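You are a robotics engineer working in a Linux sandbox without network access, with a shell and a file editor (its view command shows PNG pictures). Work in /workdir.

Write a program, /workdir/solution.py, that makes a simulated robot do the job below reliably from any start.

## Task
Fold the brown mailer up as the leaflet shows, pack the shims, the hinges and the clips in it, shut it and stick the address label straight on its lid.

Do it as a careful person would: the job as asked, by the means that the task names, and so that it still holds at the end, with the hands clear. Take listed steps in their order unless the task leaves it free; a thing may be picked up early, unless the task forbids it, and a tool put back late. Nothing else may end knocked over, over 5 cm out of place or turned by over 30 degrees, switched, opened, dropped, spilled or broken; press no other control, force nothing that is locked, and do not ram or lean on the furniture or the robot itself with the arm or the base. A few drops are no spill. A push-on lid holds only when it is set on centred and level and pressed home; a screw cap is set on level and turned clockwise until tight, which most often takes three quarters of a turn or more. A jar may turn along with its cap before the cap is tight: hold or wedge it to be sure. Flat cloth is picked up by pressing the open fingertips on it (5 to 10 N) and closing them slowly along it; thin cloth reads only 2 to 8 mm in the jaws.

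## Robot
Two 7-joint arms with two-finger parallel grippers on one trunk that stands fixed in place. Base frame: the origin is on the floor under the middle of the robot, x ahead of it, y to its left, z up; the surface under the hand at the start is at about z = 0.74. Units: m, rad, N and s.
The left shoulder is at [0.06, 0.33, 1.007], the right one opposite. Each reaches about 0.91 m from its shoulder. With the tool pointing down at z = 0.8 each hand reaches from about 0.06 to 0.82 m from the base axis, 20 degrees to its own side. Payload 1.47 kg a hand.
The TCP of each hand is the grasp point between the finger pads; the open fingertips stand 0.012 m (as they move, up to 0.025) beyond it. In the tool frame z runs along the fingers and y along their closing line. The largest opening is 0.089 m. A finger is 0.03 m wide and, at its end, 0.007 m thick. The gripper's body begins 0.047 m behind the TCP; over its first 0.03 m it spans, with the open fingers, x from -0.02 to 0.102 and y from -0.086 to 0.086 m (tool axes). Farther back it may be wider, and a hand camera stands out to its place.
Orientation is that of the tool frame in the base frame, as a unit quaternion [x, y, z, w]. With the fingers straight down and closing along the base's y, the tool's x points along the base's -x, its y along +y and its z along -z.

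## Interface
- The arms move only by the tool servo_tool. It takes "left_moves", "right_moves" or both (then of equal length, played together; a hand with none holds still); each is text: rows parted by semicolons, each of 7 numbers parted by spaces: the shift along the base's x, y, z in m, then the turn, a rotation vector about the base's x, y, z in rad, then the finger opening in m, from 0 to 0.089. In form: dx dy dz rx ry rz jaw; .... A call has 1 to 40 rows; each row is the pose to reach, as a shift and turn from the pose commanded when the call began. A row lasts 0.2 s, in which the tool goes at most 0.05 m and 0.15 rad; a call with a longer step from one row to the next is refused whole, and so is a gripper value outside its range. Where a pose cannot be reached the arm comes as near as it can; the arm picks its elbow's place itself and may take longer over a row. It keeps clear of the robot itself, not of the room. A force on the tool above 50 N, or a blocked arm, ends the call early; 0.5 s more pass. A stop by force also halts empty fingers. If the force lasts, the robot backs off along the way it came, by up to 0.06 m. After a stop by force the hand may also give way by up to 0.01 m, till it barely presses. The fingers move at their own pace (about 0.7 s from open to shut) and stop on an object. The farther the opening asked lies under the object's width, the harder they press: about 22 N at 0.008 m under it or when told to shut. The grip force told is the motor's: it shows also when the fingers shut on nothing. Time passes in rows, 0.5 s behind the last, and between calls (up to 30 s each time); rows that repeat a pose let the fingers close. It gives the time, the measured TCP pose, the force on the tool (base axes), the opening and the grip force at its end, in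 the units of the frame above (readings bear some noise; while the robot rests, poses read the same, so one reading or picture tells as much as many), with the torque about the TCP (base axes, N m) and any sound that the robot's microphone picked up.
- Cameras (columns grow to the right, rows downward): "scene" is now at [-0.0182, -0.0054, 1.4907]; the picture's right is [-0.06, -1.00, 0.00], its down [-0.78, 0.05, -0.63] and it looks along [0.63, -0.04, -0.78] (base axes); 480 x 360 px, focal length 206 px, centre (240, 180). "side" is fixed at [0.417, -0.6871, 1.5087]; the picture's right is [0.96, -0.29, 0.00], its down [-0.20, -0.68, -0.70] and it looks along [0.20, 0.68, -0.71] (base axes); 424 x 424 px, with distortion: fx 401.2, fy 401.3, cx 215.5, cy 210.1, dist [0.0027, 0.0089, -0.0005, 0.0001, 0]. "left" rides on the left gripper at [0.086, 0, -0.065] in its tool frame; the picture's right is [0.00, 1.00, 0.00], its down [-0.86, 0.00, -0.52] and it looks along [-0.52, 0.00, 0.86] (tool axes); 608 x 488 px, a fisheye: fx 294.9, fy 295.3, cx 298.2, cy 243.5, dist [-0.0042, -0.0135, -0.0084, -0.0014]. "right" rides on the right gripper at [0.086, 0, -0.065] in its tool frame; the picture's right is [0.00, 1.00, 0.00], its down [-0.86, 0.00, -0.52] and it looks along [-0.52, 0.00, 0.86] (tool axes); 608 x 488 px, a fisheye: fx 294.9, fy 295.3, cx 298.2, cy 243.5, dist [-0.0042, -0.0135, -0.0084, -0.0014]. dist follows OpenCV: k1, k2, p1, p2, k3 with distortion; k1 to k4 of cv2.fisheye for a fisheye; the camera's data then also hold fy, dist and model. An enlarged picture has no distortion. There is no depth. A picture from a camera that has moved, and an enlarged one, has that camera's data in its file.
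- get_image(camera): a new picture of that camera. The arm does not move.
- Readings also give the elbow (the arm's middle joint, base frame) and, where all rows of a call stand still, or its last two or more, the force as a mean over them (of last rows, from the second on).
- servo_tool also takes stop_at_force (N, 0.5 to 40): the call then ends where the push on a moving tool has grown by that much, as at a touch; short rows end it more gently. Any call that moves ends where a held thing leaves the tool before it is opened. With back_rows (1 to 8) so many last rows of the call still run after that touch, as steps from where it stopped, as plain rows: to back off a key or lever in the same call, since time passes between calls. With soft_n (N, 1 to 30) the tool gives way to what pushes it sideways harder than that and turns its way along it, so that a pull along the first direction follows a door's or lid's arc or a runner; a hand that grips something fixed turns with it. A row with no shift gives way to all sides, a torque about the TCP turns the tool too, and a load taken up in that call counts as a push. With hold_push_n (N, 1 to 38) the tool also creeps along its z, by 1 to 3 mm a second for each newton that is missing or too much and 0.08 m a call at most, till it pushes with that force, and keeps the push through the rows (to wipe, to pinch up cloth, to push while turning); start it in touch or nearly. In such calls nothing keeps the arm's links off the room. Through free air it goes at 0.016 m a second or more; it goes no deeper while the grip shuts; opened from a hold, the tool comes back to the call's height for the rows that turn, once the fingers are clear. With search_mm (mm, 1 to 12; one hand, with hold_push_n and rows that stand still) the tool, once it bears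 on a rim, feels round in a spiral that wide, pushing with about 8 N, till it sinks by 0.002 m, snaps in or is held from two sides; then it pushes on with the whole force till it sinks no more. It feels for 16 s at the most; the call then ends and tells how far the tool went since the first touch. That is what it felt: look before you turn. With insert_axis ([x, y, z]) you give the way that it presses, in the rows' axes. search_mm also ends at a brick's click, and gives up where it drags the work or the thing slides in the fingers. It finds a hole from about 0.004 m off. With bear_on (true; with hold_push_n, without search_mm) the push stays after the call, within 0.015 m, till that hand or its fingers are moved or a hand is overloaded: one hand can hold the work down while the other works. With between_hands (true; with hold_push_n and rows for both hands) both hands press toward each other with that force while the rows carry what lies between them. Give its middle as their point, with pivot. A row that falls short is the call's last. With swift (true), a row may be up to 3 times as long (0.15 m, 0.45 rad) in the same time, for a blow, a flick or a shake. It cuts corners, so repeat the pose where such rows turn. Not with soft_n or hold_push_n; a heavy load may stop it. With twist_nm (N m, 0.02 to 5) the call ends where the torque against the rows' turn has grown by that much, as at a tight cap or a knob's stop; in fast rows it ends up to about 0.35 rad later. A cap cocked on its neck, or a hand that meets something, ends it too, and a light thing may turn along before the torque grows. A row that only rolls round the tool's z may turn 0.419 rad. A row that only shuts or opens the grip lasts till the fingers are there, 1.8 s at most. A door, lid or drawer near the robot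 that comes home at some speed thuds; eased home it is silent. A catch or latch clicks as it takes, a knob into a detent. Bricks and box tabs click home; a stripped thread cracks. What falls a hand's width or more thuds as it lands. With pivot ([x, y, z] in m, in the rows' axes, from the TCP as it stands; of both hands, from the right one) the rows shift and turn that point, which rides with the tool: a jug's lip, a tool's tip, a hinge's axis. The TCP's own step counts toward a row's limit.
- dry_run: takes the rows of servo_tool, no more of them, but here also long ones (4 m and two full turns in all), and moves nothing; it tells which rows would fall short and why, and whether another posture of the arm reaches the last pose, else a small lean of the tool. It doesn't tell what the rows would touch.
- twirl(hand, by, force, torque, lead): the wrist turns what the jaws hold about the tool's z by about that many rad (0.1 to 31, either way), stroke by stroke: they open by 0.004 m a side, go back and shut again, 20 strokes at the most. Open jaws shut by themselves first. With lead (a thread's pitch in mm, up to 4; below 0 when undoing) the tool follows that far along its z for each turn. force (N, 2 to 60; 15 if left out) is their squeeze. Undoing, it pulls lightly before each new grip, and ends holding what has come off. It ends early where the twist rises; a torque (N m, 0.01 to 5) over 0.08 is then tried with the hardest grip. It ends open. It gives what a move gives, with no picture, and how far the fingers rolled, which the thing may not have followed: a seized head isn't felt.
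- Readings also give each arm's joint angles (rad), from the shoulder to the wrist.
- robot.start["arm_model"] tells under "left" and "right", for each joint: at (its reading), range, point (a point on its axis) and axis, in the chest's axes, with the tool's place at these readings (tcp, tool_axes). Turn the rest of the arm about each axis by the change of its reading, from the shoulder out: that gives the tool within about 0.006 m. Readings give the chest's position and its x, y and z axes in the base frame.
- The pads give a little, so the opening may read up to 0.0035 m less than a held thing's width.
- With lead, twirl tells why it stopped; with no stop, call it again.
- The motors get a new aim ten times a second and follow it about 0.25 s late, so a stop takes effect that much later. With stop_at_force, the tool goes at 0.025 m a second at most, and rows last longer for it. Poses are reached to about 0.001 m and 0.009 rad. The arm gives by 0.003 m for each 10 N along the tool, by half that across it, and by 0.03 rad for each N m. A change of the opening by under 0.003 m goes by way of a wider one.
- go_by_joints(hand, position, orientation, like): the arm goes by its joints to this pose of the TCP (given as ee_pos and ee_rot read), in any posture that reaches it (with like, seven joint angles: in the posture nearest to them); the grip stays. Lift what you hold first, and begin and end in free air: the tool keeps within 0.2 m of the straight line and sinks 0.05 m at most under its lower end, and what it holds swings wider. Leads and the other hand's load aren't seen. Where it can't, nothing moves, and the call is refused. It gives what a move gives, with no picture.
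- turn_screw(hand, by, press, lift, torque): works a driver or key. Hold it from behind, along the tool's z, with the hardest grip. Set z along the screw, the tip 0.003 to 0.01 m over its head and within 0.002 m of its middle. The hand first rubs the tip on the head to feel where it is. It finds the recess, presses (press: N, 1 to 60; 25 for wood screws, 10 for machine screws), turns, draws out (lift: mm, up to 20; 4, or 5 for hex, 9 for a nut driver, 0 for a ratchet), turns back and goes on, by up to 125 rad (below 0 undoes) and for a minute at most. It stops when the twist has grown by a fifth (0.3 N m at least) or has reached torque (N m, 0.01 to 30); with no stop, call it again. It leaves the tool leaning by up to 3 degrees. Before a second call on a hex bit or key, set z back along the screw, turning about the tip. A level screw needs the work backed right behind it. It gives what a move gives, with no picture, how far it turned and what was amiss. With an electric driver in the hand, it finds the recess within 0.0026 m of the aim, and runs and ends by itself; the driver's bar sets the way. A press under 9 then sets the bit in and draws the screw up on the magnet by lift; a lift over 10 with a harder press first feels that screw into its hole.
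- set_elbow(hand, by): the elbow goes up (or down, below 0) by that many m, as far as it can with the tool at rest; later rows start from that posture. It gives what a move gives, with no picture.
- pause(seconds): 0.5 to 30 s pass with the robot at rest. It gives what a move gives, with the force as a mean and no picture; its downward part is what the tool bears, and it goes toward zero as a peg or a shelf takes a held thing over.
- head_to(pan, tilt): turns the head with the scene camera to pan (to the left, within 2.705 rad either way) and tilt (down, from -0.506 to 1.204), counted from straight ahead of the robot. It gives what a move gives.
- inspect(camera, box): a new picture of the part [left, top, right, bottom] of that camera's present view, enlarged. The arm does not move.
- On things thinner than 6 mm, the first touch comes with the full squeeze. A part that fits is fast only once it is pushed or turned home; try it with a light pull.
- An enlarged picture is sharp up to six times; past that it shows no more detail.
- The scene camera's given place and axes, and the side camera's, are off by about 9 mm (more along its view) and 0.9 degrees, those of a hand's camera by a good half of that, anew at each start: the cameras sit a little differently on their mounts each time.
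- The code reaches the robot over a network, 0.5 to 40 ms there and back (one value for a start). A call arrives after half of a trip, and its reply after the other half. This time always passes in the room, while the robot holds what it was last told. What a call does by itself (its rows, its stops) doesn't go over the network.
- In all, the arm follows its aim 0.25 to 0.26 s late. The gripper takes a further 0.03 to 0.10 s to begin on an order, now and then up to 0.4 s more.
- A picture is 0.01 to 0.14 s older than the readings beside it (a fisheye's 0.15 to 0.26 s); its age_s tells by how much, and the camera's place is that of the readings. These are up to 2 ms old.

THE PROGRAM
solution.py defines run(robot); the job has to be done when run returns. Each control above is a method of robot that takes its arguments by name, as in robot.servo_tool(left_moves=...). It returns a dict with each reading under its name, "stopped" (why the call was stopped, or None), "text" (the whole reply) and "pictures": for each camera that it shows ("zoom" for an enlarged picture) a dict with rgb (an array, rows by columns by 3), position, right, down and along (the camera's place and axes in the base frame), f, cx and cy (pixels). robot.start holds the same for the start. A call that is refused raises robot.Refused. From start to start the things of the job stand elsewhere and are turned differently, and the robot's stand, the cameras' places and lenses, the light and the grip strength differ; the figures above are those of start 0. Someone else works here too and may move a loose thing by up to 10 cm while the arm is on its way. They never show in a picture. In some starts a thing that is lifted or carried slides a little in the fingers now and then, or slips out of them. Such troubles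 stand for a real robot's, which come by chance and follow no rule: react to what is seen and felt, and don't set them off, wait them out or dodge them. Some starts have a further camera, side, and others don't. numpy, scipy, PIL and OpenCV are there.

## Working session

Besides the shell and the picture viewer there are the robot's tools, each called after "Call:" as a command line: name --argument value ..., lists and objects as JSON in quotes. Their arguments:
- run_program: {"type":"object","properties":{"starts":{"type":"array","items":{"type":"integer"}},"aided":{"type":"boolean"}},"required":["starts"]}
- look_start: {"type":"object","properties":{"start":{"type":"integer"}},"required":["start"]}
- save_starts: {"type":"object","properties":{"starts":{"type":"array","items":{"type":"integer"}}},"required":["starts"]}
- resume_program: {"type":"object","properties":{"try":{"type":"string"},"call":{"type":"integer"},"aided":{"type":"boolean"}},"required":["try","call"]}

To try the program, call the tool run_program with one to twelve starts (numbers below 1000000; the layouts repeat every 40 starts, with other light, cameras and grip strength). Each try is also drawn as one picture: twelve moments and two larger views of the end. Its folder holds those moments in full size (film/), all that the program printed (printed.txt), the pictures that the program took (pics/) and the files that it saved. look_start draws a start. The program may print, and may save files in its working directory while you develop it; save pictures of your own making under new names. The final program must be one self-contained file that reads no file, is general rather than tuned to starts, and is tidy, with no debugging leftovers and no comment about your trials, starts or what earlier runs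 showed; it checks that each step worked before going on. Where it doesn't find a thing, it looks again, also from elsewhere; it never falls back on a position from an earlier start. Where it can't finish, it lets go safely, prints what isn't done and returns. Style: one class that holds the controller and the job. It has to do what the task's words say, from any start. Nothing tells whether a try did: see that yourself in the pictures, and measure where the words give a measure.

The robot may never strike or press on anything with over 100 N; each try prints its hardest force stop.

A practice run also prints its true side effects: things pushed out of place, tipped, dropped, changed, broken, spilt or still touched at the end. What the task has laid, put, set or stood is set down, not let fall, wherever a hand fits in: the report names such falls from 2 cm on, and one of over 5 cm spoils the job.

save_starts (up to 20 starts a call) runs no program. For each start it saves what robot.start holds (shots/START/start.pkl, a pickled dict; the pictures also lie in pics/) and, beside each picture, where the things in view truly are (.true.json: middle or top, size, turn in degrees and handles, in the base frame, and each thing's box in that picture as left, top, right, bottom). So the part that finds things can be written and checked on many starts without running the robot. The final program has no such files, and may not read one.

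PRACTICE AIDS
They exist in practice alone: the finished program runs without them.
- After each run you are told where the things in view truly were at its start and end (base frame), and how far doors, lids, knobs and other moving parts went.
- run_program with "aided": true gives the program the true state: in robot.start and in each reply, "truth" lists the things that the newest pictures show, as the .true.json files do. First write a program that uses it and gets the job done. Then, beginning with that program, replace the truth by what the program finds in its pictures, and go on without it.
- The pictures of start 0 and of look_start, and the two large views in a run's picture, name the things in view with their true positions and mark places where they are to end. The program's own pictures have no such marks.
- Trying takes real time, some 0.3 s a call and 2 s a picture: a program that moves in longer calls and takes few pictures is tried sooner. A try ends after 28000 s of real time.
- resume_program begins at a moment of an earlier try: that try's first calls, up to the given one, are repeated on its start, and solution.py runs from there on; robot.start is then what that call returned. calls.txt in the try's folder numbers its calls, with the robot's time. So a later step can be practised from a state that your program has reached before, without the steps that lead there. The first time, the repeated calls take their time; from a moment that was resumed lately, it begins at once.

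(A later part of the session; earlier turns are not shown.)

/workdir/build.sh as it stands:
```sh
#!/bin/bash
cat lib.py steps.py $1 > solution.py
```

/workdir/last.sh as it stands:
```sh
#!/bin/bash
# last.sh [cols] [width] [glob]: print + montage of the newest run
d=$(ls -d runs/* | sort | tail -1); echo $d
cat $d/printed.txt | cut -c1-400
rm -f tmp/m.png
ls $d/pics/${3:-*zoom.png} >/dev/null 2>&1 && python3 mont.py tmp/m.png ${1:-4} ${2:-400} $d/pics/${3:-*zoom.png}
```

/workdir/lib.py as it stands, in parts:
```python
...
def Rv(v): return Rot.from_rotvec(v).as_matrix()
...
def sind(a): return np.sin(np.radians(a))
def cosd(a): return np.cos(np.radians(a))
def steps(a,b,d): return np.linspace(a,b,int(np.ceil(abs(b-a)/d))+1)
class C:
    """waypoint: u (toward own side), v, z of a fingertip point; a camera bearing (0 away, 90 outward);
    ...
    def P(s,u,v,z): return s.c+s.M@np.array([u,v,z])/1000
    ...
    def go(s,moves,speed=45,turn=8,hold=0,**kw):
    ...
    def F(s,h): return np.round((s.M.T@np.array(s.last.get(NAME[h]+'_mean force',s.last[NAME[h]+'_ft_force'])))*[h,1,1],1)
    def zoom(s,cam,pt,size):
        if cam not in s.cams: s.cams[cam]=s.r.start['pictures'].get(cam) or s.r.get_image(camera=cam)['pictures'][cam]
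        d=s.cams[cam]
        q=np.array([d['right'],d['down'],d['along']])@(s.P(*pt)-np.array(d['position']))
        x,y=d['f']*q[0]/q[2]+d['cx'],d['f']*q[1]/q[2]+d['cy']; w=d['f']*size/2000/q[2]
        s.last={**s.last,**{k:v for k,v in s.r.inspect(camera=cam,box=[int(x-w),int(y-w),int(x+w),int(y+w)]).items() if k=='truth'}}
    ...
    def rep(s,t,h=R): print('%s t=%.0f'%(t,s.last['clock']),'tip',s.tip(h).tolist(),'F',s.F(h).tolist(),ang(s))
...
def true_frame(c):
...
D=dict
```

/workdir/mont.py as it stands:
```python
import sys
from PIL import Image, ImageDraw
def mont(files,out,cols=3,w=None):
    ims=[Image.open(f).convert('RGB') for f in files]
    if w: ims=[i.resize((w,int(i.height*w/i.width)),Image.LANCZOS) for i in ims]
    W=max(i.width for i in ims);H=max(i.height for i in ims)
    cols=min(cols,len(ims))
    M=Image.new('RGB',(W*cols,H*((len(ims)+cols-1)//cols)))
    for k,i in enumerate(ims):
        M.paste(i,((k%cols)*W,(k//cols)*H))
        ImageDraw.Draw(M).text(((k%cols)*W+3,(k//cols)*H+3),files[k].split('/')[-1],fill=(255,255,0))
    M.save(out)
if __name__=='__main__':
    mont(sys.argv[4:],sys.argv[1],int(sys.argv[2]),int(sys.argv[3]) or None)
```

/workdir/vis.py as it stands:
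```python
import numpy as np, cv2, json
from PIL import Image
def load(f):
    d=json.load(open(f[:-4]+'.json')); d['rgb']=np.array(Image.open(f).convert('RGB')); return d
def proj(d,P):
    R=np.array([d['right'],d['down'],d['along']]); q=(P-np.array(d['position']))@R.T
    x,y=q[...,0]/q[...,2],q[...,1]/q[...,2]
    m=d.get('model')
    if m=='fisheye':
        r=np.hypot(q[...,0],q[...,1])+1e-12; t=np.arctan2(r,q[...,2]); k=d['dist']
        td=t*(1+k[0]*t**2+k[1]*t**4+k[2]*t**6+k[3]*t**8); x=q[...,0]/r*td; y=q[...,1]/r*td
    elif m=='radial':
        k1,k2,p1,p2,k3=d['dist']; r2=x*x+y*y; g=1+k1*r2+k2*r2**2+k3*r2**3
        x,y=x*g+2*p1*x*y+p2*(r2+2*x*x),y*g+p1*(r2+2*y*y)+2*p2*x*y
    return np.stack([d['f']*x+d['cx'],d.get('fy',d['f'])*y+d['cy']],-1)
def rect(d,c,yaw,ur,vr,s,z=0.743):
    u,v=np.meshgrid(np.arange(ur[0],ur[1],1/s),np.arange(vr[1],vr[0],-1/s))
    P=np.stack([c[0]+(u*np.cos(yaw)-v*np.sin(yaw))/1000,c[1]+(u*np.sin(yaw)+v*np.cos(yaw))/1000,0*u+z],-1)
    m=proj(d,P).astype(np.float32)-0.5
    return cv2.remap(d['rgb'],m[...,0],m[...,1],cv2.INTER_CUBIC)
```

Call:
resume_program --try "030_start0" --call 46 --aided true

```text
start 0: the program crashed; ended at 122 s after 29 calls; force stops 0; side effects: parcel right inner is still touched; parcel left inner is still touched; picture: runs/031_start0/film.png
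truly, at the start (base frame, m): brown mailer middle [0.518, -0.03, 0.741], turned -86.0 degrees; shims middle [0.638, 0.327, 0.748], turned 102.0 degrees; brown mailer inside top [0.522, -0.029, 0.743], turned -86.0 degrees; hinges middle [0.754, 0.154, 0.748], turned -61.0 degrees; clips middle [0.505, 0.257, 0.748], turned -161.0 degrees; address label middle [0.646, -0.402, 0.815], turned -117.0 degrees; brown mailer left inner wall middle [0.501, 0.182, 0.741], turned to 0.0 degrees (shut 90.0, open 0.0); brown mailer left wall top middle [0.504, 0.144, 0.741], turned to 0.0 degrees (shut 90.0, open 0.0); brown mailer left outer wall middle [0.507, 0.104, 0.741], turned to -0.0 degrees (shut 90.0, open 0.0); brown mailer left front ear middle [0.419, 0.083, 0.741], turned to -0.0 degrees (shut 90.0, open 0.0); brown mailer right front ear middle [0.437, -0.156, 0.741], turned to -0.0 degrees (shut 90.0, open 0.0); brown mailer left back ear middle [0.598, 0.096, 0.741], turned to 0.0 degrees (shut 90.0, open 0.0); brown mailer right outer wall middle [0.528, -0.164, 0.741], turned to -0.0 degrees (shut 90.0, open 0.0); brown mailer right wall top middle [0.531, -0.203, 0.741], turned to 0.0 degrees (shut 90.0, open 0.0); brown mailer front wall middle [0.427, -0.037, 0.741], turned to 0.0 degrees (shut 90.0, open 0.0); brown mailer right inner wall middle [0.534, -0.242, 0.741], turned to 0.0 degrees (shut 90.0, open 0.0)
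truly, at the end (base frame, m): brown mailer middle [0.478, -0.034, 0.741], turned -96.0 degrees; shims middle [0.638, 0.327, 0.748], turned 102.0 degrees; brown mailer inside top [0.481, -0.035, 0.743], turned -96.0 degrees; hinges middle [0.754, 0.154, 0.748], turned -61.0 degrees; clips middle [0.505, 0.258, 0.748], turned -162.0 degrees; address label middle [0.646, -0.402, 0.815], turned -117.0 degrees; brown mailer left inner wall middle [0.5, 0.177, 0.741], turned to 0.1 degrees (shut 90.0, open 0.0); brown mailer right inner wall middle [0.469, -0.111, 0.831], turned to 34.1 degrees (shut 90.0, open 0.0); brown mailer left wall top middle [0.496, 0.139, 0.741], turned to -0.1 degrees (shut 90.0, open 0.0); brown mailer right wall top middle [0.466, -0.145, 0.815], turned to 46.3 degrees (shut 90.0, open 0.0); brown mailer left outer wall middle [0.492, 0.1, 0.742], turned to -0.0 degrees (shut 90.0, open 0.0); brown mailer right outer wall middle [0.466, -0.14, 0.777], turned to 77.6 degrees (shut 90.0, open 0.0); brown mailer right back ear middle [0.513, -0.136, 0.783], turned to 83.7 degrees (shut 90.0, open 0.0); brown mailer right front ear middle [0.417, -0.126, 0.784], turned to 82.8 degrees (shut 90.0, open 0.0); brown mailer right lid wing middle [0.565, -0.158, 0.859], turned to 0.7 degrees (shut 90.0, open 0.0); brown mailer left back ear middle [0.559, 0.077, 0.773], turned to -0.7 degrees (shut 90.0, open 0.0)
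truly, parts that move: brown mailer left inner wall turns from 90 (shut) to 0 (open) degrees: 0 at the start, 0 to 0.6 on the way, 0.1 at the end; brown mailer left wall top turns from 90 (shut) to 0 (open) degrees: 0 at the start, -0.5 to 0.2 on the way, -0.1 at the end; brown mailer left outer wall turns from 90 (shut) to 0 (open) degrees: -0 at the start, -0 to 2.3 on the way, -0 at the end; brown mailer left front ear turns from 90 (shut) to 0 (open) degrees: -0 at the start, -2.1 to 0.6 on the way, -1.1 at the end; brown mailer right front ear turns from 90 (shut) to 0 (open) degrees: -0 at the start, -1.1 to 148.4 on the way, 82.8 at the end; brown mailer left back ear turns from 90 (shut) to 0 (open) degrees: 0 at the start, -5.5 to 0 on the way, -0.7 at the end; brown mailer right outer wall turns from 90 (shut) to 0 (open) degrees: -0 at the start, -0.6 to 99.7 on the way, 77.6 at the end; brown mailer right wall top turns from 90 (shut) to 0 (open) degrees: 0 at the start, 0 to 55.8 on the way, 46.3 at the end
=-2 B=69 li=6 RBE=82
front t=92 tip [-35.5, -82.4, 101.0, -179.8, -0.1, 0.5, 0.3] F [-0.0, -0.7, 0.1] base(-0,2,1 y0 t0) F=68 B=69 li=6
  a0 t=97 tip [62.5, -28.6, 33.3, -180.2, -50.0, -0.4, 0.3] F [0.1, 0.4, 1.6] base(-0,3,1 y0 t0) RFE=148 RBE=82 F=62
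ear t=98 tip [149.1, 3.2, 42.3, -180.2, -50.1, -0.3, 0.3] F [-1.0, -0.6, 0.7] base(-0,3,1 y0 t0) RBE=82 RFE=78
touch t=110 tip [250.3, 29.2, 0.3, 86.2, -0.0, 0.0, 51.9] F [3.2, 0.0, 2.4] base(-0,-0,1 y-0 t0) RBE=82
yaw t=113 tip [250.2, 27.9, 11.1, 91.2, 0.3, 8.8, 51.9] F [6.7, -0.8, 0.4] base(-0,-0,1 y-0 t0) Rin=2 Rto=2 Rou=2 RFE=78
  f0 t=114 tip [245.6, 28.0, 30.2, 91.1, 0.3, 5.9, 51.9] F [5.0, -1.1, 0.6] base(-0,-0,1 y-0 t0) Rin=8 Rto=9 Rou=4 RFE=78
  f4 t=115 tip [210.0, 28.3, 85.4, 90.9, 0.2, -0.1, 51.9] F [1.6, -0.6, 0.6] base(-0,-0,1 y-0 t0) Rin=14 Rto=20 Rou=24 RFE=78
  f8 t=117 tip [127.9, 28.5, 127.8, 90.9, 0.2, -0.1, 51.9] F [0.3, -0.7, 0.2] base(-0,-0,1 y-0 t0) Rin=9 Rto=18 Rou=66 RBE=82
  f12 t=118 tip [58.0, 28.4, 118.1, 90.9, 0.3, -0.1, 51.9] F [1.0, -0.5, 1.0] base(-0,-0,2 y-0 t0) Rin=11 Rto=22 Rou=96 RBE=107 RFE=103
  f16 t=119 tip [38.6, 28.9, 96.7, 90.9, 0.3, -0.1, 51.9] F [1.1, -0.5, 1.4] base(-0,-0,1 y-0 t0) Rin=13 Rto=47 Rou=98 RBE=111 RFE=107 li=6
  f20 t=121 tip [31.8, 30.3, 67.6, 90.9, 0.5, 0.2, 54.0] F [1.3, -2.9, 17.6] base(-0,-0,1 y-0 t0) Rin=50 Rto=56 Rou=100 RBE=118 RFE=112 B=67 F=62
(held thing)
Traceback (most recent call last):
  File "solution.py", line 219, in run
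    c.go({R:D(z=110)}); true_frame(c); side1(c,R); side2(c,R)
                                       ~~~~~^^^^^
  File "solution.py", line 208, in side1
    c.go({h:[D(u=70,z=125),D(u=150,z=140),D(u=190,z=140)]}); c.zoom('side',(h*100,0,60),300); c.rep('side1',h)
    ~~~~^^^^^^^^^^^^^^^^^^^^^^^^^^^^^^^^^^^^^^^^^^^^^^^^^^^
  File "solution.py", line 66, in go
    return s.play(rows,**kw)
           ~~~~~~^^^^^^^^^^^
  File "solution.py", line 73, in play
    s.last=s.r.servo_tool(**a,**kw); why=s.last['stopped'] or ''
           ~~~~~~~~~~~~~~^^^^^^^^^^
Refused: row 1 steps farther than a row can; nothing moved
```

```bash
cd /workdir; ./last.sh 4 400 | head -14
```

```text
runs/031_start0
  a0 t=82 tip [61.6, 31.0, 34.6, -180.2, -50.0, -0.3, 0.3] F [0.1, -0.4, -0.1] base(0,-1,8 y-1 t3) RBE=157 Lou=2 B=71
ear t=84 tip [149.2, -1.8, 46.6, -180.2, -49.9, -0.3, 0.3] F [0.3, 0.2, -1.1] base(0,-1,1 y-1 t0) RBE=82
  a0 t=91 tip [-36.1, -9.3, 43.2, -179.8, -0.1, 0.3, 0.3] F [-0.5, -4.3, 4.7] base(-0,2,1 y0 t0) F=138 LFE=-2 B=69 li=6 RBE=82
front t=92 tip [-35.5, -82.4, 101.0, -179.8, -0.1, 0.5, 0.3] F [-0.0, -0.7, 0.1] base(-0,2,1 y0 t0) F=68 B=69 li=6
  a0 t=97 tip [62.5, -28.6, 33.3, -180.2, -50.0, -0.4, 0.3] F [0.1, 0.4, 1.6] base(-0,3,1 y0 t0) RFE=148 RBE=82 F=62
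ear t=98 tip [149.1, 3.2, 42.3, -180.2, -50.1, -0.3, 0.3] F [-1.0, -0.6, 0.7] base(-0,3,1 y0 t0) RBE=82 RFE=78
touch t=110 tip [250.3, 29.2, 0.3, 86.2, -0.0, 0.0, 51.9] F [3.2, 0.0, 2.4] base(-0,-0,1 y-0 t0) RBE=82
yaw t=113 tip [250.2, 27.9, 11.1, 91.2, 0.3, 8.8, 51.9] F [6.7, -0.8, 0.4] base(-0,-0,1 y-0 t0) Rin=2 Rto=2 Rou=2 RFE=78
  f0 t=114 tip [245.6, 28.0, 30.2, 91.1, 0.3, 5.9, 51.9] F [5.0, -1.1, 0.6] base(-0,-0,1 y-0 t0) Rin=8 Rto=9 Rou=4 RFE=78
  f4 t=115 tip [210.0, 28.3, 85.4, 90.9, 0.2, -0.1, 51.9] F [1.6, -0.6, 0.6] base(-0,-0,1 y-0 t0) Rin=14 Rto=20 Rou=24 RFE=78
  f8 t=117 tip [127.9, 28.5, 127.8, 90.9, 0.2, -0.1, 51.9] F [0.3, -0.7, 0.2] base(-0,-0,1 y-0 t0) Rin=9 Rto=18 Rou=66 RBE=82
  f12 t=118 tip [58.0, 28.4, 118.1, 90.9, 0.3, -0.1, 51.9] F [1.0, -0.5, 1.0] base(-0,-0,2 y-0 t0) Rin=11 Rto=22 Rou=96 RBE=107 RFE=103
  f16 t=119 tip [38.6, 28.9, 96.7, 90.9, 0.3, -0.1, 51.9] F [1.1, -0.5, 1.4] base(-0,-0,1 y-0 t0) Rin=13 Rto=47 Rou=98 RBE=111 RFE=107 li=6
```

View /workdir/tmp/m.png

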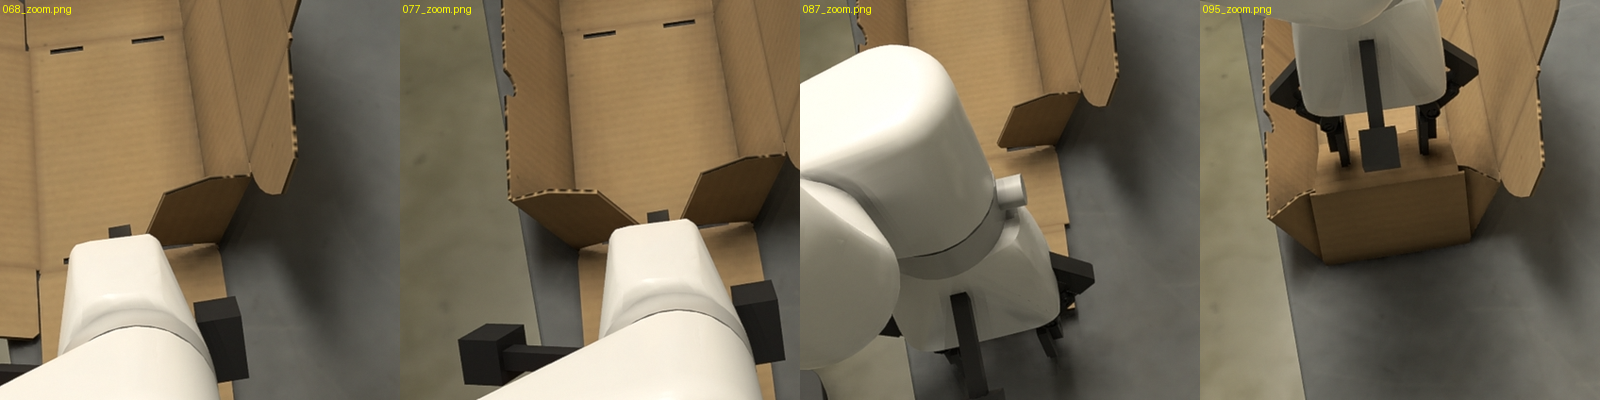

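```bash
cd /workdir; python3 - <<'E'
s=open('lib.py').read()
s=s.replace("""            j=i
""","""            gap=max(max(np.linalg.norm(rows[h][i][0]-s.cmd[h][0])/0.048,Rot.from_matrix(rows[h][i][1]@s.cmd[h][1].T).magnitude()/0.146) for h in rows)
            if gap>1:
                for h in rows:
                    (p0,R0),(p1,R1,g)=s.cmd[h],rows[h][i]; rv=Rot.from_matrix(R1@R0.T).as_rotvec()
                    rows[h][i:i]=[(p0+(p1-p0)*t,Rv(rv*t)@R0,g) for t in np.arange(1,int(gap)+1)/(int(gap)+1)]
                N+=int(gap)
            j=i
""")
open('lib.py','w').write(s)
E
cat > e1.py <<'E'
def run(robot):
    c=C(robot); true_frame(c); c.jaw[R]=0; h=R
    pt=lambda t: D(v=-55.5-72*cosd(t),z=max(72*sind(t)-12,2),lv=np.interp(t,[30,70],[15,0])) if t<90 else D(v=-55.5-62*cosd(t),z=62*sind(t)+1.5)
    c.go({h:[D(z=110),D(u=-25,v=-140,z=60,a=-180,lu=0,lv=15,w=0,ox=-15,oy=0),D(z=8)]})
    c.go({h:[pt(t) for t in steps(20,140,8)]}); c.zoom('side',(0,-40,30),400)
    for t in (145,150,155,160,165,170):
        c.go({h:pt(t)},speed=3); c.rep('t%d'%t)
        if np.linalg.norm(c.F(h))>36: break
    c.zoom('side',(0,-40,30),400)
    c.go({h:[pt(t) for t in steps(t,70,5)]}); c.rep('front',h)
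    c.go({h:D(dv=-20,z=100)}); c.zoom('side',(0,-40,30),400); c.rep('front',h)
E
./build.sh e1.py
```

```text
(no output)
```

Call:
resume_program --try "030_start0" --call 46 --aided true

```text
start 0: the program ran to its end; ended at 96 s after 14 calls; force stops 1, the hardest at 50 N; side effects: parcel left inner is still touched; picture: runs/032_start0/film.png
truly, at the start (base frame, m): brown mailer middle [0.518, -0.03, 0.741], turned -86.0 degrees; shims middle [0.638, 0.327, 0.748], turned 102.0 degrees; brown mailer inside top [0.522, -0.029, 0.743], turned -86.0 degrees; hinges middle [0.754, 0.154, 0.748], turned -61.0 degrees; clips middle [0.505, 0.257, 0.748], turned -161.0 degrees; address label middle [0.646, -0.402, 0.815], turned -117.0 degrees; brown mailer left inner wall middle [0.501, 0.182, 0.741], turned to 0.0 degrees (shut 90.0, open 0.0); brown mailer left wall top middle [0.504, 0.144, 0.741], turned to 0.0 degrees (shut 90.0, open 0.0); brown mailer left outer wall middle [0.507, 0.104, 0.741], turned to -0.0 degrees (shut 90.0, open 0.0); brown mailer left front ear middle [0.419, 0.083, 0.741], turned to -0.0 degrees (shut 90.0, open 0.0); brown mailer right front ear middle [0.437, -0.156, 0.741], turned to -0.0 degrees (shut 90.0, open 0.0); brown mailer left back ear middle [0.598, 0.096, 0.741], turned to 0.0 degrees (shut 90.0, open 0.0); brown mailer right outer wall middle [0.528, -0.164, 0.741], turned to -0.0 degrees (shut 90.0, open 0.0); brown mailer right wall top middle [0.531, -0.203, 0.741], turned to 0.0 degrees (shut 90.0, open 0.0); brown mailer front wall middle [0.427, -0.037, 0.741], turned to 0.0 degrees (shut 90.0, open 0.0); brown mailer right inner wall middle [0.534, -0.242, 0.741], turned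 to 0.0 degrees (shut 90.0, open 0.0)
truly, at the end (base frame, m): brown mailer middle [0.452, -0.021, 0.741], turned -103.0 degrees; shims middle [0.638, 0.327, 0.748], turned 102.0 degrees; brown mailer inside top [0.456, -0.022, 0.743], turned -103.0 degrees; hinges middle [0.754, 0.154, 0.748], turned -61.0 degrees; clips middle [0.507, 0.265, 0.748], turned -168.0 degrees; address label middle [0.646, -0.402, 0.815], turned -117.0 degrees; brown mailer left inner wall middle [0.5, 0.186, 0.741], turned to 0.1 degrees (shut 90.0, open 0.0); brown mailer left wall top middle [0.491, 0.148, 0.741], turned to -0.1 degrees (shut 90.0, open 0.0); brown mailer left outer wall middle [0.483, 0.11, 0.741], turned to -0.0 degrees (shut 90.0, open 0.0); brown mailer left back ear middle [0.543, 0.08, 0.775], turned to -1.4 degrees (shut 90.0, open 0.0); brown mailer left front ear middle [0.394, 0.115, 0.755], turned to 0.8 degrees (shut 90.0, open 0.0); brown mailer right front ear middle [0.34, -0.118, 0.754], turned to -1.5 degrees (shut 90.0, open 0.0); brown mailer right wall top middle [0.413, -0.191, 0.742], turned to 0.3 degrees (shut 90.0, open 0.0); brown mailer right outer wall middle [0.422, -0.152, 0.741], turned to -0.0 degrees (shut 90.0, open 0.0); brown mailer right inner wall middle [0.404, -0.228, 0.742], turned to 0.4 degrees (shut 90.0, open 0.0); brown mailer right lid wing middle [0.507, -0.151, 0.864], turned to 4.5 degrees (shut 90.0, open 0.0)
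truly, parts that move: brown mailer left inner wall turns from 90 (shut) to 0 (open) degrees: 0 at the start, 0 to 0.6 on the way, 0.1 at the end; brown mailer left wall top turns from 90 (shut) to 0 (open) degrees: 0 at the start, -0.5 to 0 on the way, -0.1 at the end; brown mailer left outer wall turns from 90 (shut) to 0 (open) degrees: -0 at the start, -0 to 0.7 on the way, -0 at the end; brown mailer left front ear turns from 90 (shut) to 0 (open) degrees: -0 at the start, -0 to 0.9 on the way, 0.8 at the end; brown mailer right front ear turns from 90 (shut) to 0 (open) degrees: -0 at the start, -1.5 to -0 on the way, -1.5 at the end; brown mailer left back ear turns from 90 (shut) to 0 (open) degrees: 0 at the start, -1.4 to 0 on the way, -1.4 at the end; brown mailer right outer wall turns from 90 (shut) to 0 (open) degrees: -0 at the start, -0.1 to -0 on the way, -0 at the end; brown mailer right wall top turns from 90 (shut) to 0 (open) degrees: 0 at the start, 0 to 0.3 on the way, 0.3 at the end
STOP stopped in row 8 (left hand): the force on the tool passed its limit at 50 N (the readings []
t145 t=85 tip [138.7, -4.0, 37.3, -117.5, -34.0, 0.3, 0.3] F [0.7, 0.6, 0.1] base(-10,-24,1 y-7 t0) Rliwi=4
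t150 t=86 tip [138.5, -1.7, 32.2, -117.5, -33.8, 0.3, 0.3] F [0.1, 0.4, -0.2] base(-10,-24,1 y-7 t0) Rliwi=4
t155 t=87 tip [139.6, 0.2, 27.7, -117.5, -34.0, 0.3, 0.3] F [-0.1, -0.3, 0.1] base(-10,-24,1 y-7 t0) Rliwi=4
t160 t=88 tip [139.4, 3.5, 22.5, -117.4, -33.9, 0.3, 0.3] F [-0.5, -0.1, 0.6] base(-10,-24,1 y-7 t0) Rliwi=4
t165 t=89 tip [139.1, 3.3, 18.1, -117.5, -34.0, 0.3, 0.3] F [0.3, 0.0, -0.7] base(-10,-24,1 y-7 t0) Rliwi=4
t170 t=90 tip [139.4, 6.2, 12.4, -117.5, -34.0, 0.3, 0.3] F [-0.9, 0.1, 0.2] base(-10,-24,1 y-7 t0) Rliwi=4
front t=95 tip [138.5, -80.2, 55.0, -117.8, -33.9, -0.4, 0.3] F [0.4, 0.2, -0.5] base(-10,-24,1 y-7 t0)
front t=96 tip [139.1, -99.3, 100.9, -117.8, -33.8, -0.2, 0.3] F [0.6, 0.1, 0.6] base(-10,-24,1 y-7 t0) Rliwi=4
```

```bash
cd /workdir; sed -i 's/c.go({h:\[D(z=110),D(u=-25/c.go({h:[D(u=220,v=-40,z=130,a=-180,lu=-10),D(u=100,v=-140,z=110,lu=0),D(u=-25/' e1.py; ./build.sh e1.py
```

```text
(no output)
```

Call:
resume_program --try "030_start0" --call 46 --aided true

```text
start 0: the program ran to its end; ended at 96 s after 14 calls; force stops 0; side effects: parcel left inner is still touched; picture: runs/033_start0/film.png
truly, at the start (base frame, m): brown mailer middle [0.518, -0.03, 0.741], turned -86.0 degrees; shims middle [0.638, 0.327, 0.748], turned 102.0 degrees; brown mailer inside top [0.522, -0.029, 0.743], turned -86.0 degrees; hinges middle [0.754, 0.154, 0.748], turned -61.0 degrees; clips middle [0.505, 0.257, 0.748], turned -161.0 degrees; address label middle [0.646, -0.402, 0.815], turned -117.0 degrees; brown mailer left inner wall middle [0.501, 0.182, 0.741], turned to 0.0 degrees (shut 90.0, open 0.0); brown mailer left wall top middle [0.504, 0.144, 0.741], turned to 0.0 degrees (shut 90.0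, open 0.0); brown mailer left outer wall middle [0.507, 0.104, 0.741], turned to -0.0 degrees (shut 90.0, open 0.0); brown mailer left front ear middle [0.419, 0.083, 0.741], turned to -0.0 degrees (shut 90.0, open 0.0); brown mailer right front ear middle [0.437, -0.156, 0.741], turned to -0.0 degrees (shut 90.0, open 0.0); brown mailer left back ear middle [0.598, 0.096, 0.741], turned to 0.0 degrees (shut 90.0, open 0.0); brown mailer right outer wall middle [0.528, -0.164, 0.741], turned to -0.0 degrees (shut 90.0, open 0.0); brown mailer right wall top middle [0.531, -0.203, 0.741], turned to 0.0 degrees (shut 90.0, open 0.0); brown mailer front wall middle [0.427, -0.037, 0.741], turned to 0.0 degrees (shut 90.0, open 0.0); brown mailer right inner wall middle [0.534, -0.242, 0.741], turned to 0.0 degrees (shut 90.0, open 0.0)
truly, at the end (base frame, m): brown mailer middle [0.482, -0.034, 0.742], turned -95.0 degrees; shims middle [0.638, 0.327, 0.748], turned 102.0 degrees; brown mailer inside top [0.486, -0.034, 0.743], turned -95.0 degrees; hinges middle [0.754, 0.154, 0.748], turned -61.0 degrees; clips middle [0.505, 0.258, 0.748], turned -162.0 degrees; address label middle [0.646, -0.402, 0.815], turned -117.0 degrees; brown mailer left inner wall middle [0.5, 0.178, 0.741], turned to 0.4 degrees (shut 90.0, open 0.0); brown mailer left wall top middle [0.497, 0.139, 0.741], turned to -0.4 degrees (shut 90.0, open 0.0); brown mailer left outer wall middle [0.493, 0.1, 0.741], turned to -0.0 degrees (shut 90.0, open 0.0); brown mailer left back ear middle [0.558, 0.08, 0.775], turned to -1.1 degrees (shut 90.0, open 0.0); brown mailer front wall middle [0.425, -0.029, 0.777], turned to 88.3 degrees (shut 90.0, open 0.0); brown mailer left front ear middle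 [0.424, 0.088, 0.776], turned to -27.5 degrees (shut 90.0, open 0.0); brown mailer left lid wing middle [0.577, 0.072, 0.863], turned to 0.1 degrees (shut 90.0, open 0.0); brown mailer right front ear middle [0.404, -0.145, 0.776], turned to -27.5 degrees (shut 90.0, open 0.0); brown mailer lid middle [0.567, -0.041, 0.864], turned to 6.5 degrees (shut 90.0, open 0.0); brown mailer back wall middle [0.547, -0.04, 0.776], turned to 73.3 degrees (shut 90.0, open 0.0)
truly, parts that move: brown mailer left inner wall turns from 90 (shut) to 0 (open) degrees: 0 at the start, 0 to 0.6 on the way, 0.4 at the end; brown mailer left wall top turns from 90 (shut) to 0 (open) degrees: 0 at the start, -0.5 to 0 on the way, -0.4 at the end; brown mailer left outer wall turns from 90 (shut) to 0 (open) degrees: -0 at the start, -0 to -0 on the way, -0 at the end; brown mailer left front ear turns from 90 (shut) to 0 (open) degrees: -0 at the start, -47.7 to 0.4 on the way, -27.5 at the end; brown mailer right front ear turns from 90 (shut) to 0 (open) degrees: -0 at the start, -47.7 to -0 on the way, -27.5 at the end; brown mailer left back ear turns from 90 (shut) to 0 (open) degrees: 0 at the start, -1.1 to 0 on the way, -1.1 at the end; brown mailer right outer wall turns from 90 (shut) to 0 (open) degrees: -0 at the start, -0 to -0 on the way, -0 at the end; brown mailer right wall top turns from 90 (shut) to 0 (open) degrees: 0 at the start, 0 to 0 on the way, 0 at the end
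t145 t=86 tip [-25.1, -6.0, 41.1, -179.8, 0.1, 0.3, 0.3] F [1.3, -5.2, 9.3] base(-0,4,1 y0 t0) F=140 LFE=-6 B=74 li=7 RFE=-6
t150 t=87 tip [-25.5, -1.8, 38.6, -179.7, 0.1, 0.6, 0.3] F [2.1, -5.5, 12.2] base(-1,7,1 y1 t0) F=143 LFE=-12 B=73 li=6 RFE=-12
t155 t=88 tip [-25.6, 0.0, 36.1, -179.7, -0.0, 0.7, 0.3] F [3.4, -8.6, 16.6] base(-1,7,1 y1 t0) F=146 B=73 LFE=-19 li=6 RFE=-19
t160 t=88 tip [-25.5, 1.8, 33.7, -179.7, 0.1, 0.8, 0.3] F [5.1, -11.1, 23.3] base(-1,7,1 y1 t0) F=149 B=73 LFE=-26 li=6 RFE=-26
t165 t=89 tip [-25.7, 3.6, 30.6, -179.7, 0.1, 1.0, 0.3] F [7.1, -12.0, 27.3] base(-1,7,1 y1 t0) F=152 B=73 LFE=-34 li=6 RFE=-34
t170 t=90 tip [-25.8, 5.5, 27.0, -179.7, 0.1, 1.2, 0.3] F [6.8, -10.4, 27.3] base(-1,7,1 y1 t0) F=156 B=73 LFE=-48 li=6 RFE=-48
front t=95 tip [-23.6, -79.6, 55.3, -179.7, 0.1, 0.2, 0.3] F [-0.1, 0.7, 0.7] base(-1,7,2 y1 t0) F=88 LFE=-28 RFE=-28 B=73 li=6
front t=96 tip [-23.4, -99.6, 100.6, -179.6, 0.1, 0.2, 0.3] F [-0.7, 0.0, -0.6] base(-1,7,2 y1 t0) F=88 LFE=-28 RFE=-28 li=6 B=73
```

```bash
cd /workdir
cat > lay.py <<'E'
import json,glob,numpy as np,cv2
half=[(0,-127.3),(94.5,-127.3),(121,-124),(145,-110),(145,-58),(170,-56),(248,-49),(248,49),(170,56),(145,58),(145,110),(121,124),(95,127),(128,151),(149.5,176),(149.5,206.5),(87.5,228.5),(82.5,280),(62,300.8),(0,300.8)]
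OUT=np.array(half+[(-u,v) for u,v in half[::-1]])
def truth(i):
    T={}
    for f in glob.glob(f'shots/{i}/pics/*.true.json'):
        for t in json.load(open(f))['things']: T[t['name']]=t
    return T
def place(P,c,y):
    y=np.radians(y); return np.array(c[:2])+P@np.array([[np.cos(y),np.sin(y)],[-np.sin(y),np.cos(y)]])/1000
def box(a,b): return np.array([(-a,-b),(a,-b),(a,b),(-a,b)])/2
if __name__=='__main__':
    ims=[]
    for i in range(40):
        T=truth(i); im=np.full((165,250,3),255,np.uint8)
        px=lambda Q: np.int32(np.stack([125-Q[:,1]*190,165-(Q[:,0]-0.15)*190],1))
        for x in (0.3,0.5,0.7,0.9): cv2.polylines(im,[px(np.array([(x,-1),(x,1)]))],0,(225,225,225))
        cv2.line(im,(125,0),(125,165),(225,225,225))
        m=T['brown mailer']; cv2.fillPoly(im,[px(place(OUT,m['centre'],m['yaw']))],(90,150,200))
        for n,s,col in (('shims',(110,54),(0,160,0)),('hinges',(100,50),(0,0,220)),('clips',(95,52),(220,60,0)),('address label',(90,70),(0,0,0))):
            if n in T: cv2.fillPoly(im,[px(place(box(*s),T[n]['centre'],T[n]['yaw']))],col)
        if 'address label' in T: cv2.polylines(im,[px(place(box(120,118)+[0,48],T['address label']['centre'],T['address label']['yaw']))],1,(0,0,0))
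        cv2.putText(im,str(i),(3,15),0,0.5,(0,0,0)); cv2.rectangle(im,(0,0),(249,164),(0,0,0)); ims.append(im)
    cv2.imwrite('tmp/m.png',np.vstack([np.hstack(ims[k:k+5]) for k in range(0,40,5)]))
E
python3 lay.py
```

```text
(no output)
```

View /workdir/tmp/m.png

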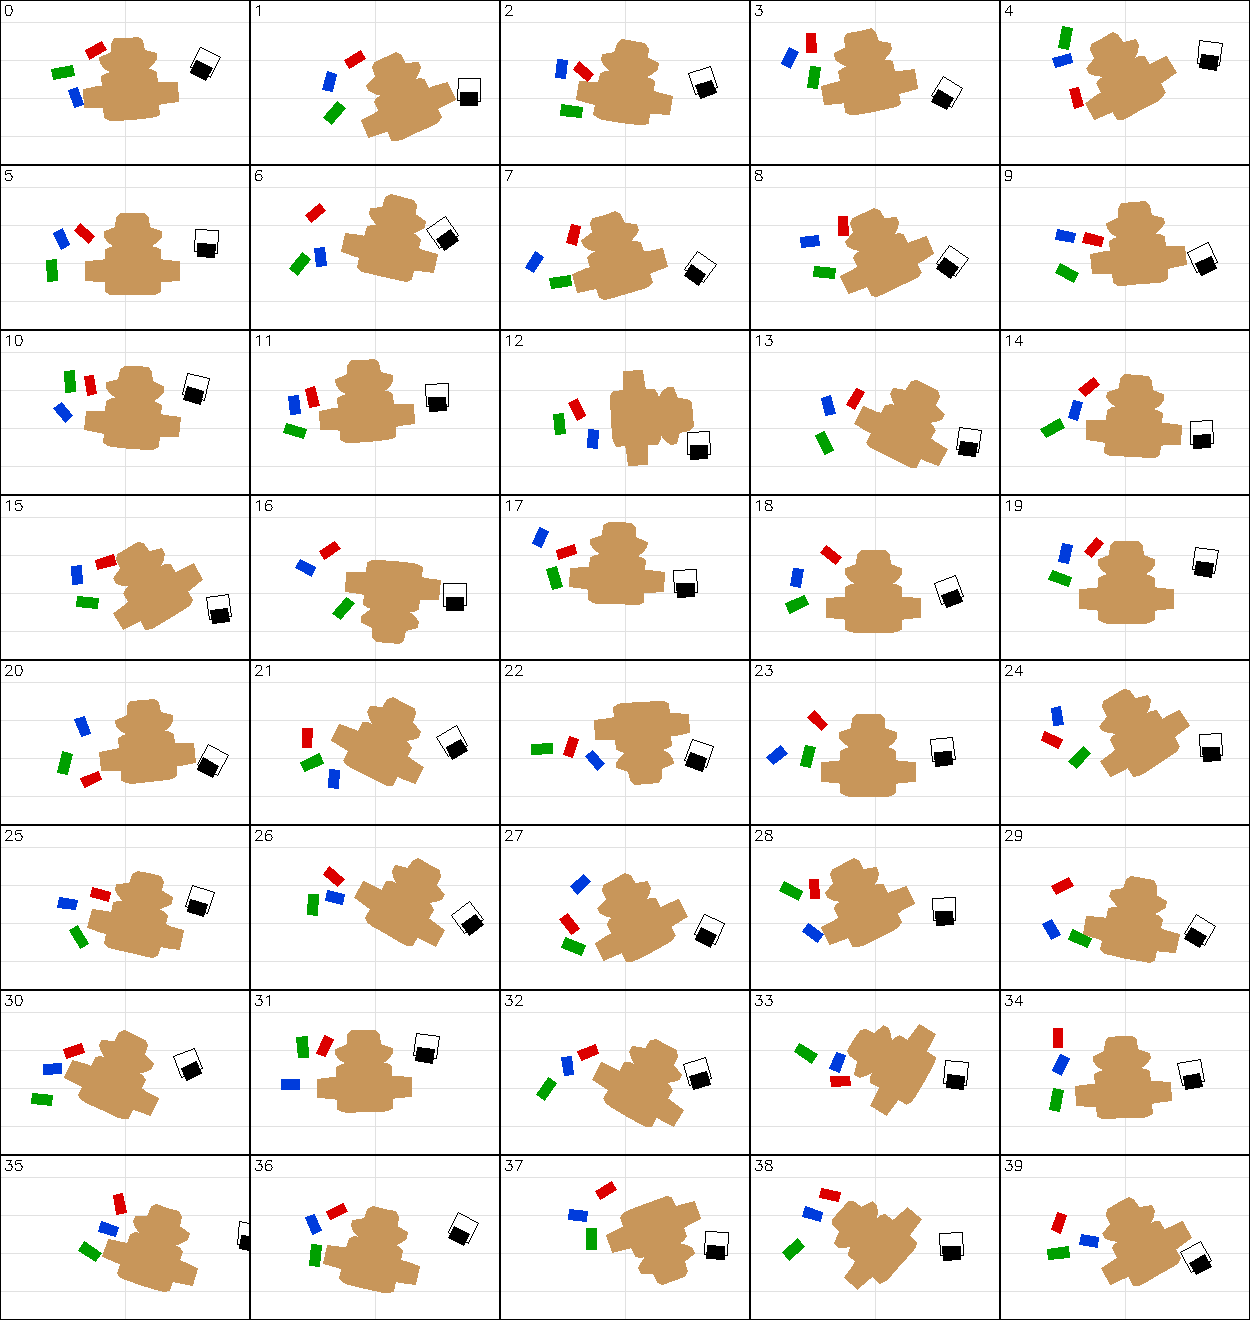

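```bash
cd /workdir; python3 - <<'E'
import numpy as np,cv2,json
from vis import *
ims=[]
for i in [0,3,6,11,12,16,17,22,24,31,33,35]:
    d=load(f'shots/{i}/pics/000_scene.png')
    im=rect(d,(0,0),-np.pi/2,(-900,900),(150,1150),0.26,z=0.74)
    for y in (-600,-300,0,300,600): cv2.line(im,(int((900-y)*.26),255),(int((900-y)*.26),260),(255,0,0))
    for x in (300,500,700,900): cv2.line(im,(0,int((1150-x)*.26)),(8,int((1150-x)*.26)),(255,0,0))
    cv2.putText(im,str(i),(3,15),0,0.5,(255,255,0)); ims.append(im)
cv2.imwrite('tmp/m.png',np.vstack([np.hstack(ims[k:k+3]) for k in range(0,12,3)])[...,::-1])
E
cat shots/0/pics/000_scene.json | head -c 900; python3 -c "
import pickle;s=pickle.load(open('/workdir/shots/0/start.pkl','rb'));print(s.keys());print(s['arm_model']['right'])"
```

```text
{"position": [-0.0182, -0.0054, 1.4907], "right": [-0.0636, -0.998, 0.0], "down": [-0.7768, 0.0495, -0.6279], "along": [0.6266, -0.0399, -0.7783], "f": 206.5, "cx": 240.0, "cy": 180.0, "age_s": 0.037}dict_keys(['stopped', 'text', 'clock', 'left_ee_pos', 'left_ee_rot', 'left_ft_force', 'left_moment', 'left_gripper_width', 'left_gripper_force', 'left_joint angles', 'left_elbow', 'right_ee_pos', 'right_ee_rot', 'right_ft_force', 'right_moment', 'right_gripper_width', 'right_gripper_force', 'right_joint angles', 'right_elbow', 'chest position', 'chest axes', 'head pan, tilt', 'pictures', 'arm_model'])
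{'at': [1.45438, -0.32725, -0.8861, 2.08357, -0.26302, 1.27915, -2.46947], 'range': [[-3.05433, 3.05433], [-2.02458, 2.05949], [-3.05433, 3.05433], [-0.05236, 3.15905], [-3.05433, 3.05433], [-1.65806, 3.10669], [-3.05433, 3.05433]], 'point': [[0.06, -0.33, 0.0], [0.06, -0.33, 0.0], [0.0491, -0.4236, 0.2774], [0.0931, -0.3971, 0.2881], [0.3791, -0.1951, 0.2614], [0.3791, -0.1951, 0.2614], [0.4386, -0.1477, 0.1644]], 'axis': [[0.0, 0.0, 1.0], [-0.9932, 0.1162, 0.0], [-0.0373, -0.3193, 0.9469], [-0.543, 0.8019, 0.249], [0.7493, 0.5966, -0.2874], [-0.6229, 0.7823, 0.0], [0.0, 0.0001, -1.0]], 'slides': [False, False, False, False, False, False, False], 'tcp': [0.4386, -0.1477, 0.0146], 'tool_axes': [[-1.0, -0.0004, 0.0], [-0.0004, 1.0, 0.0001], [0.0, 0.0001, -1.0]]}
```

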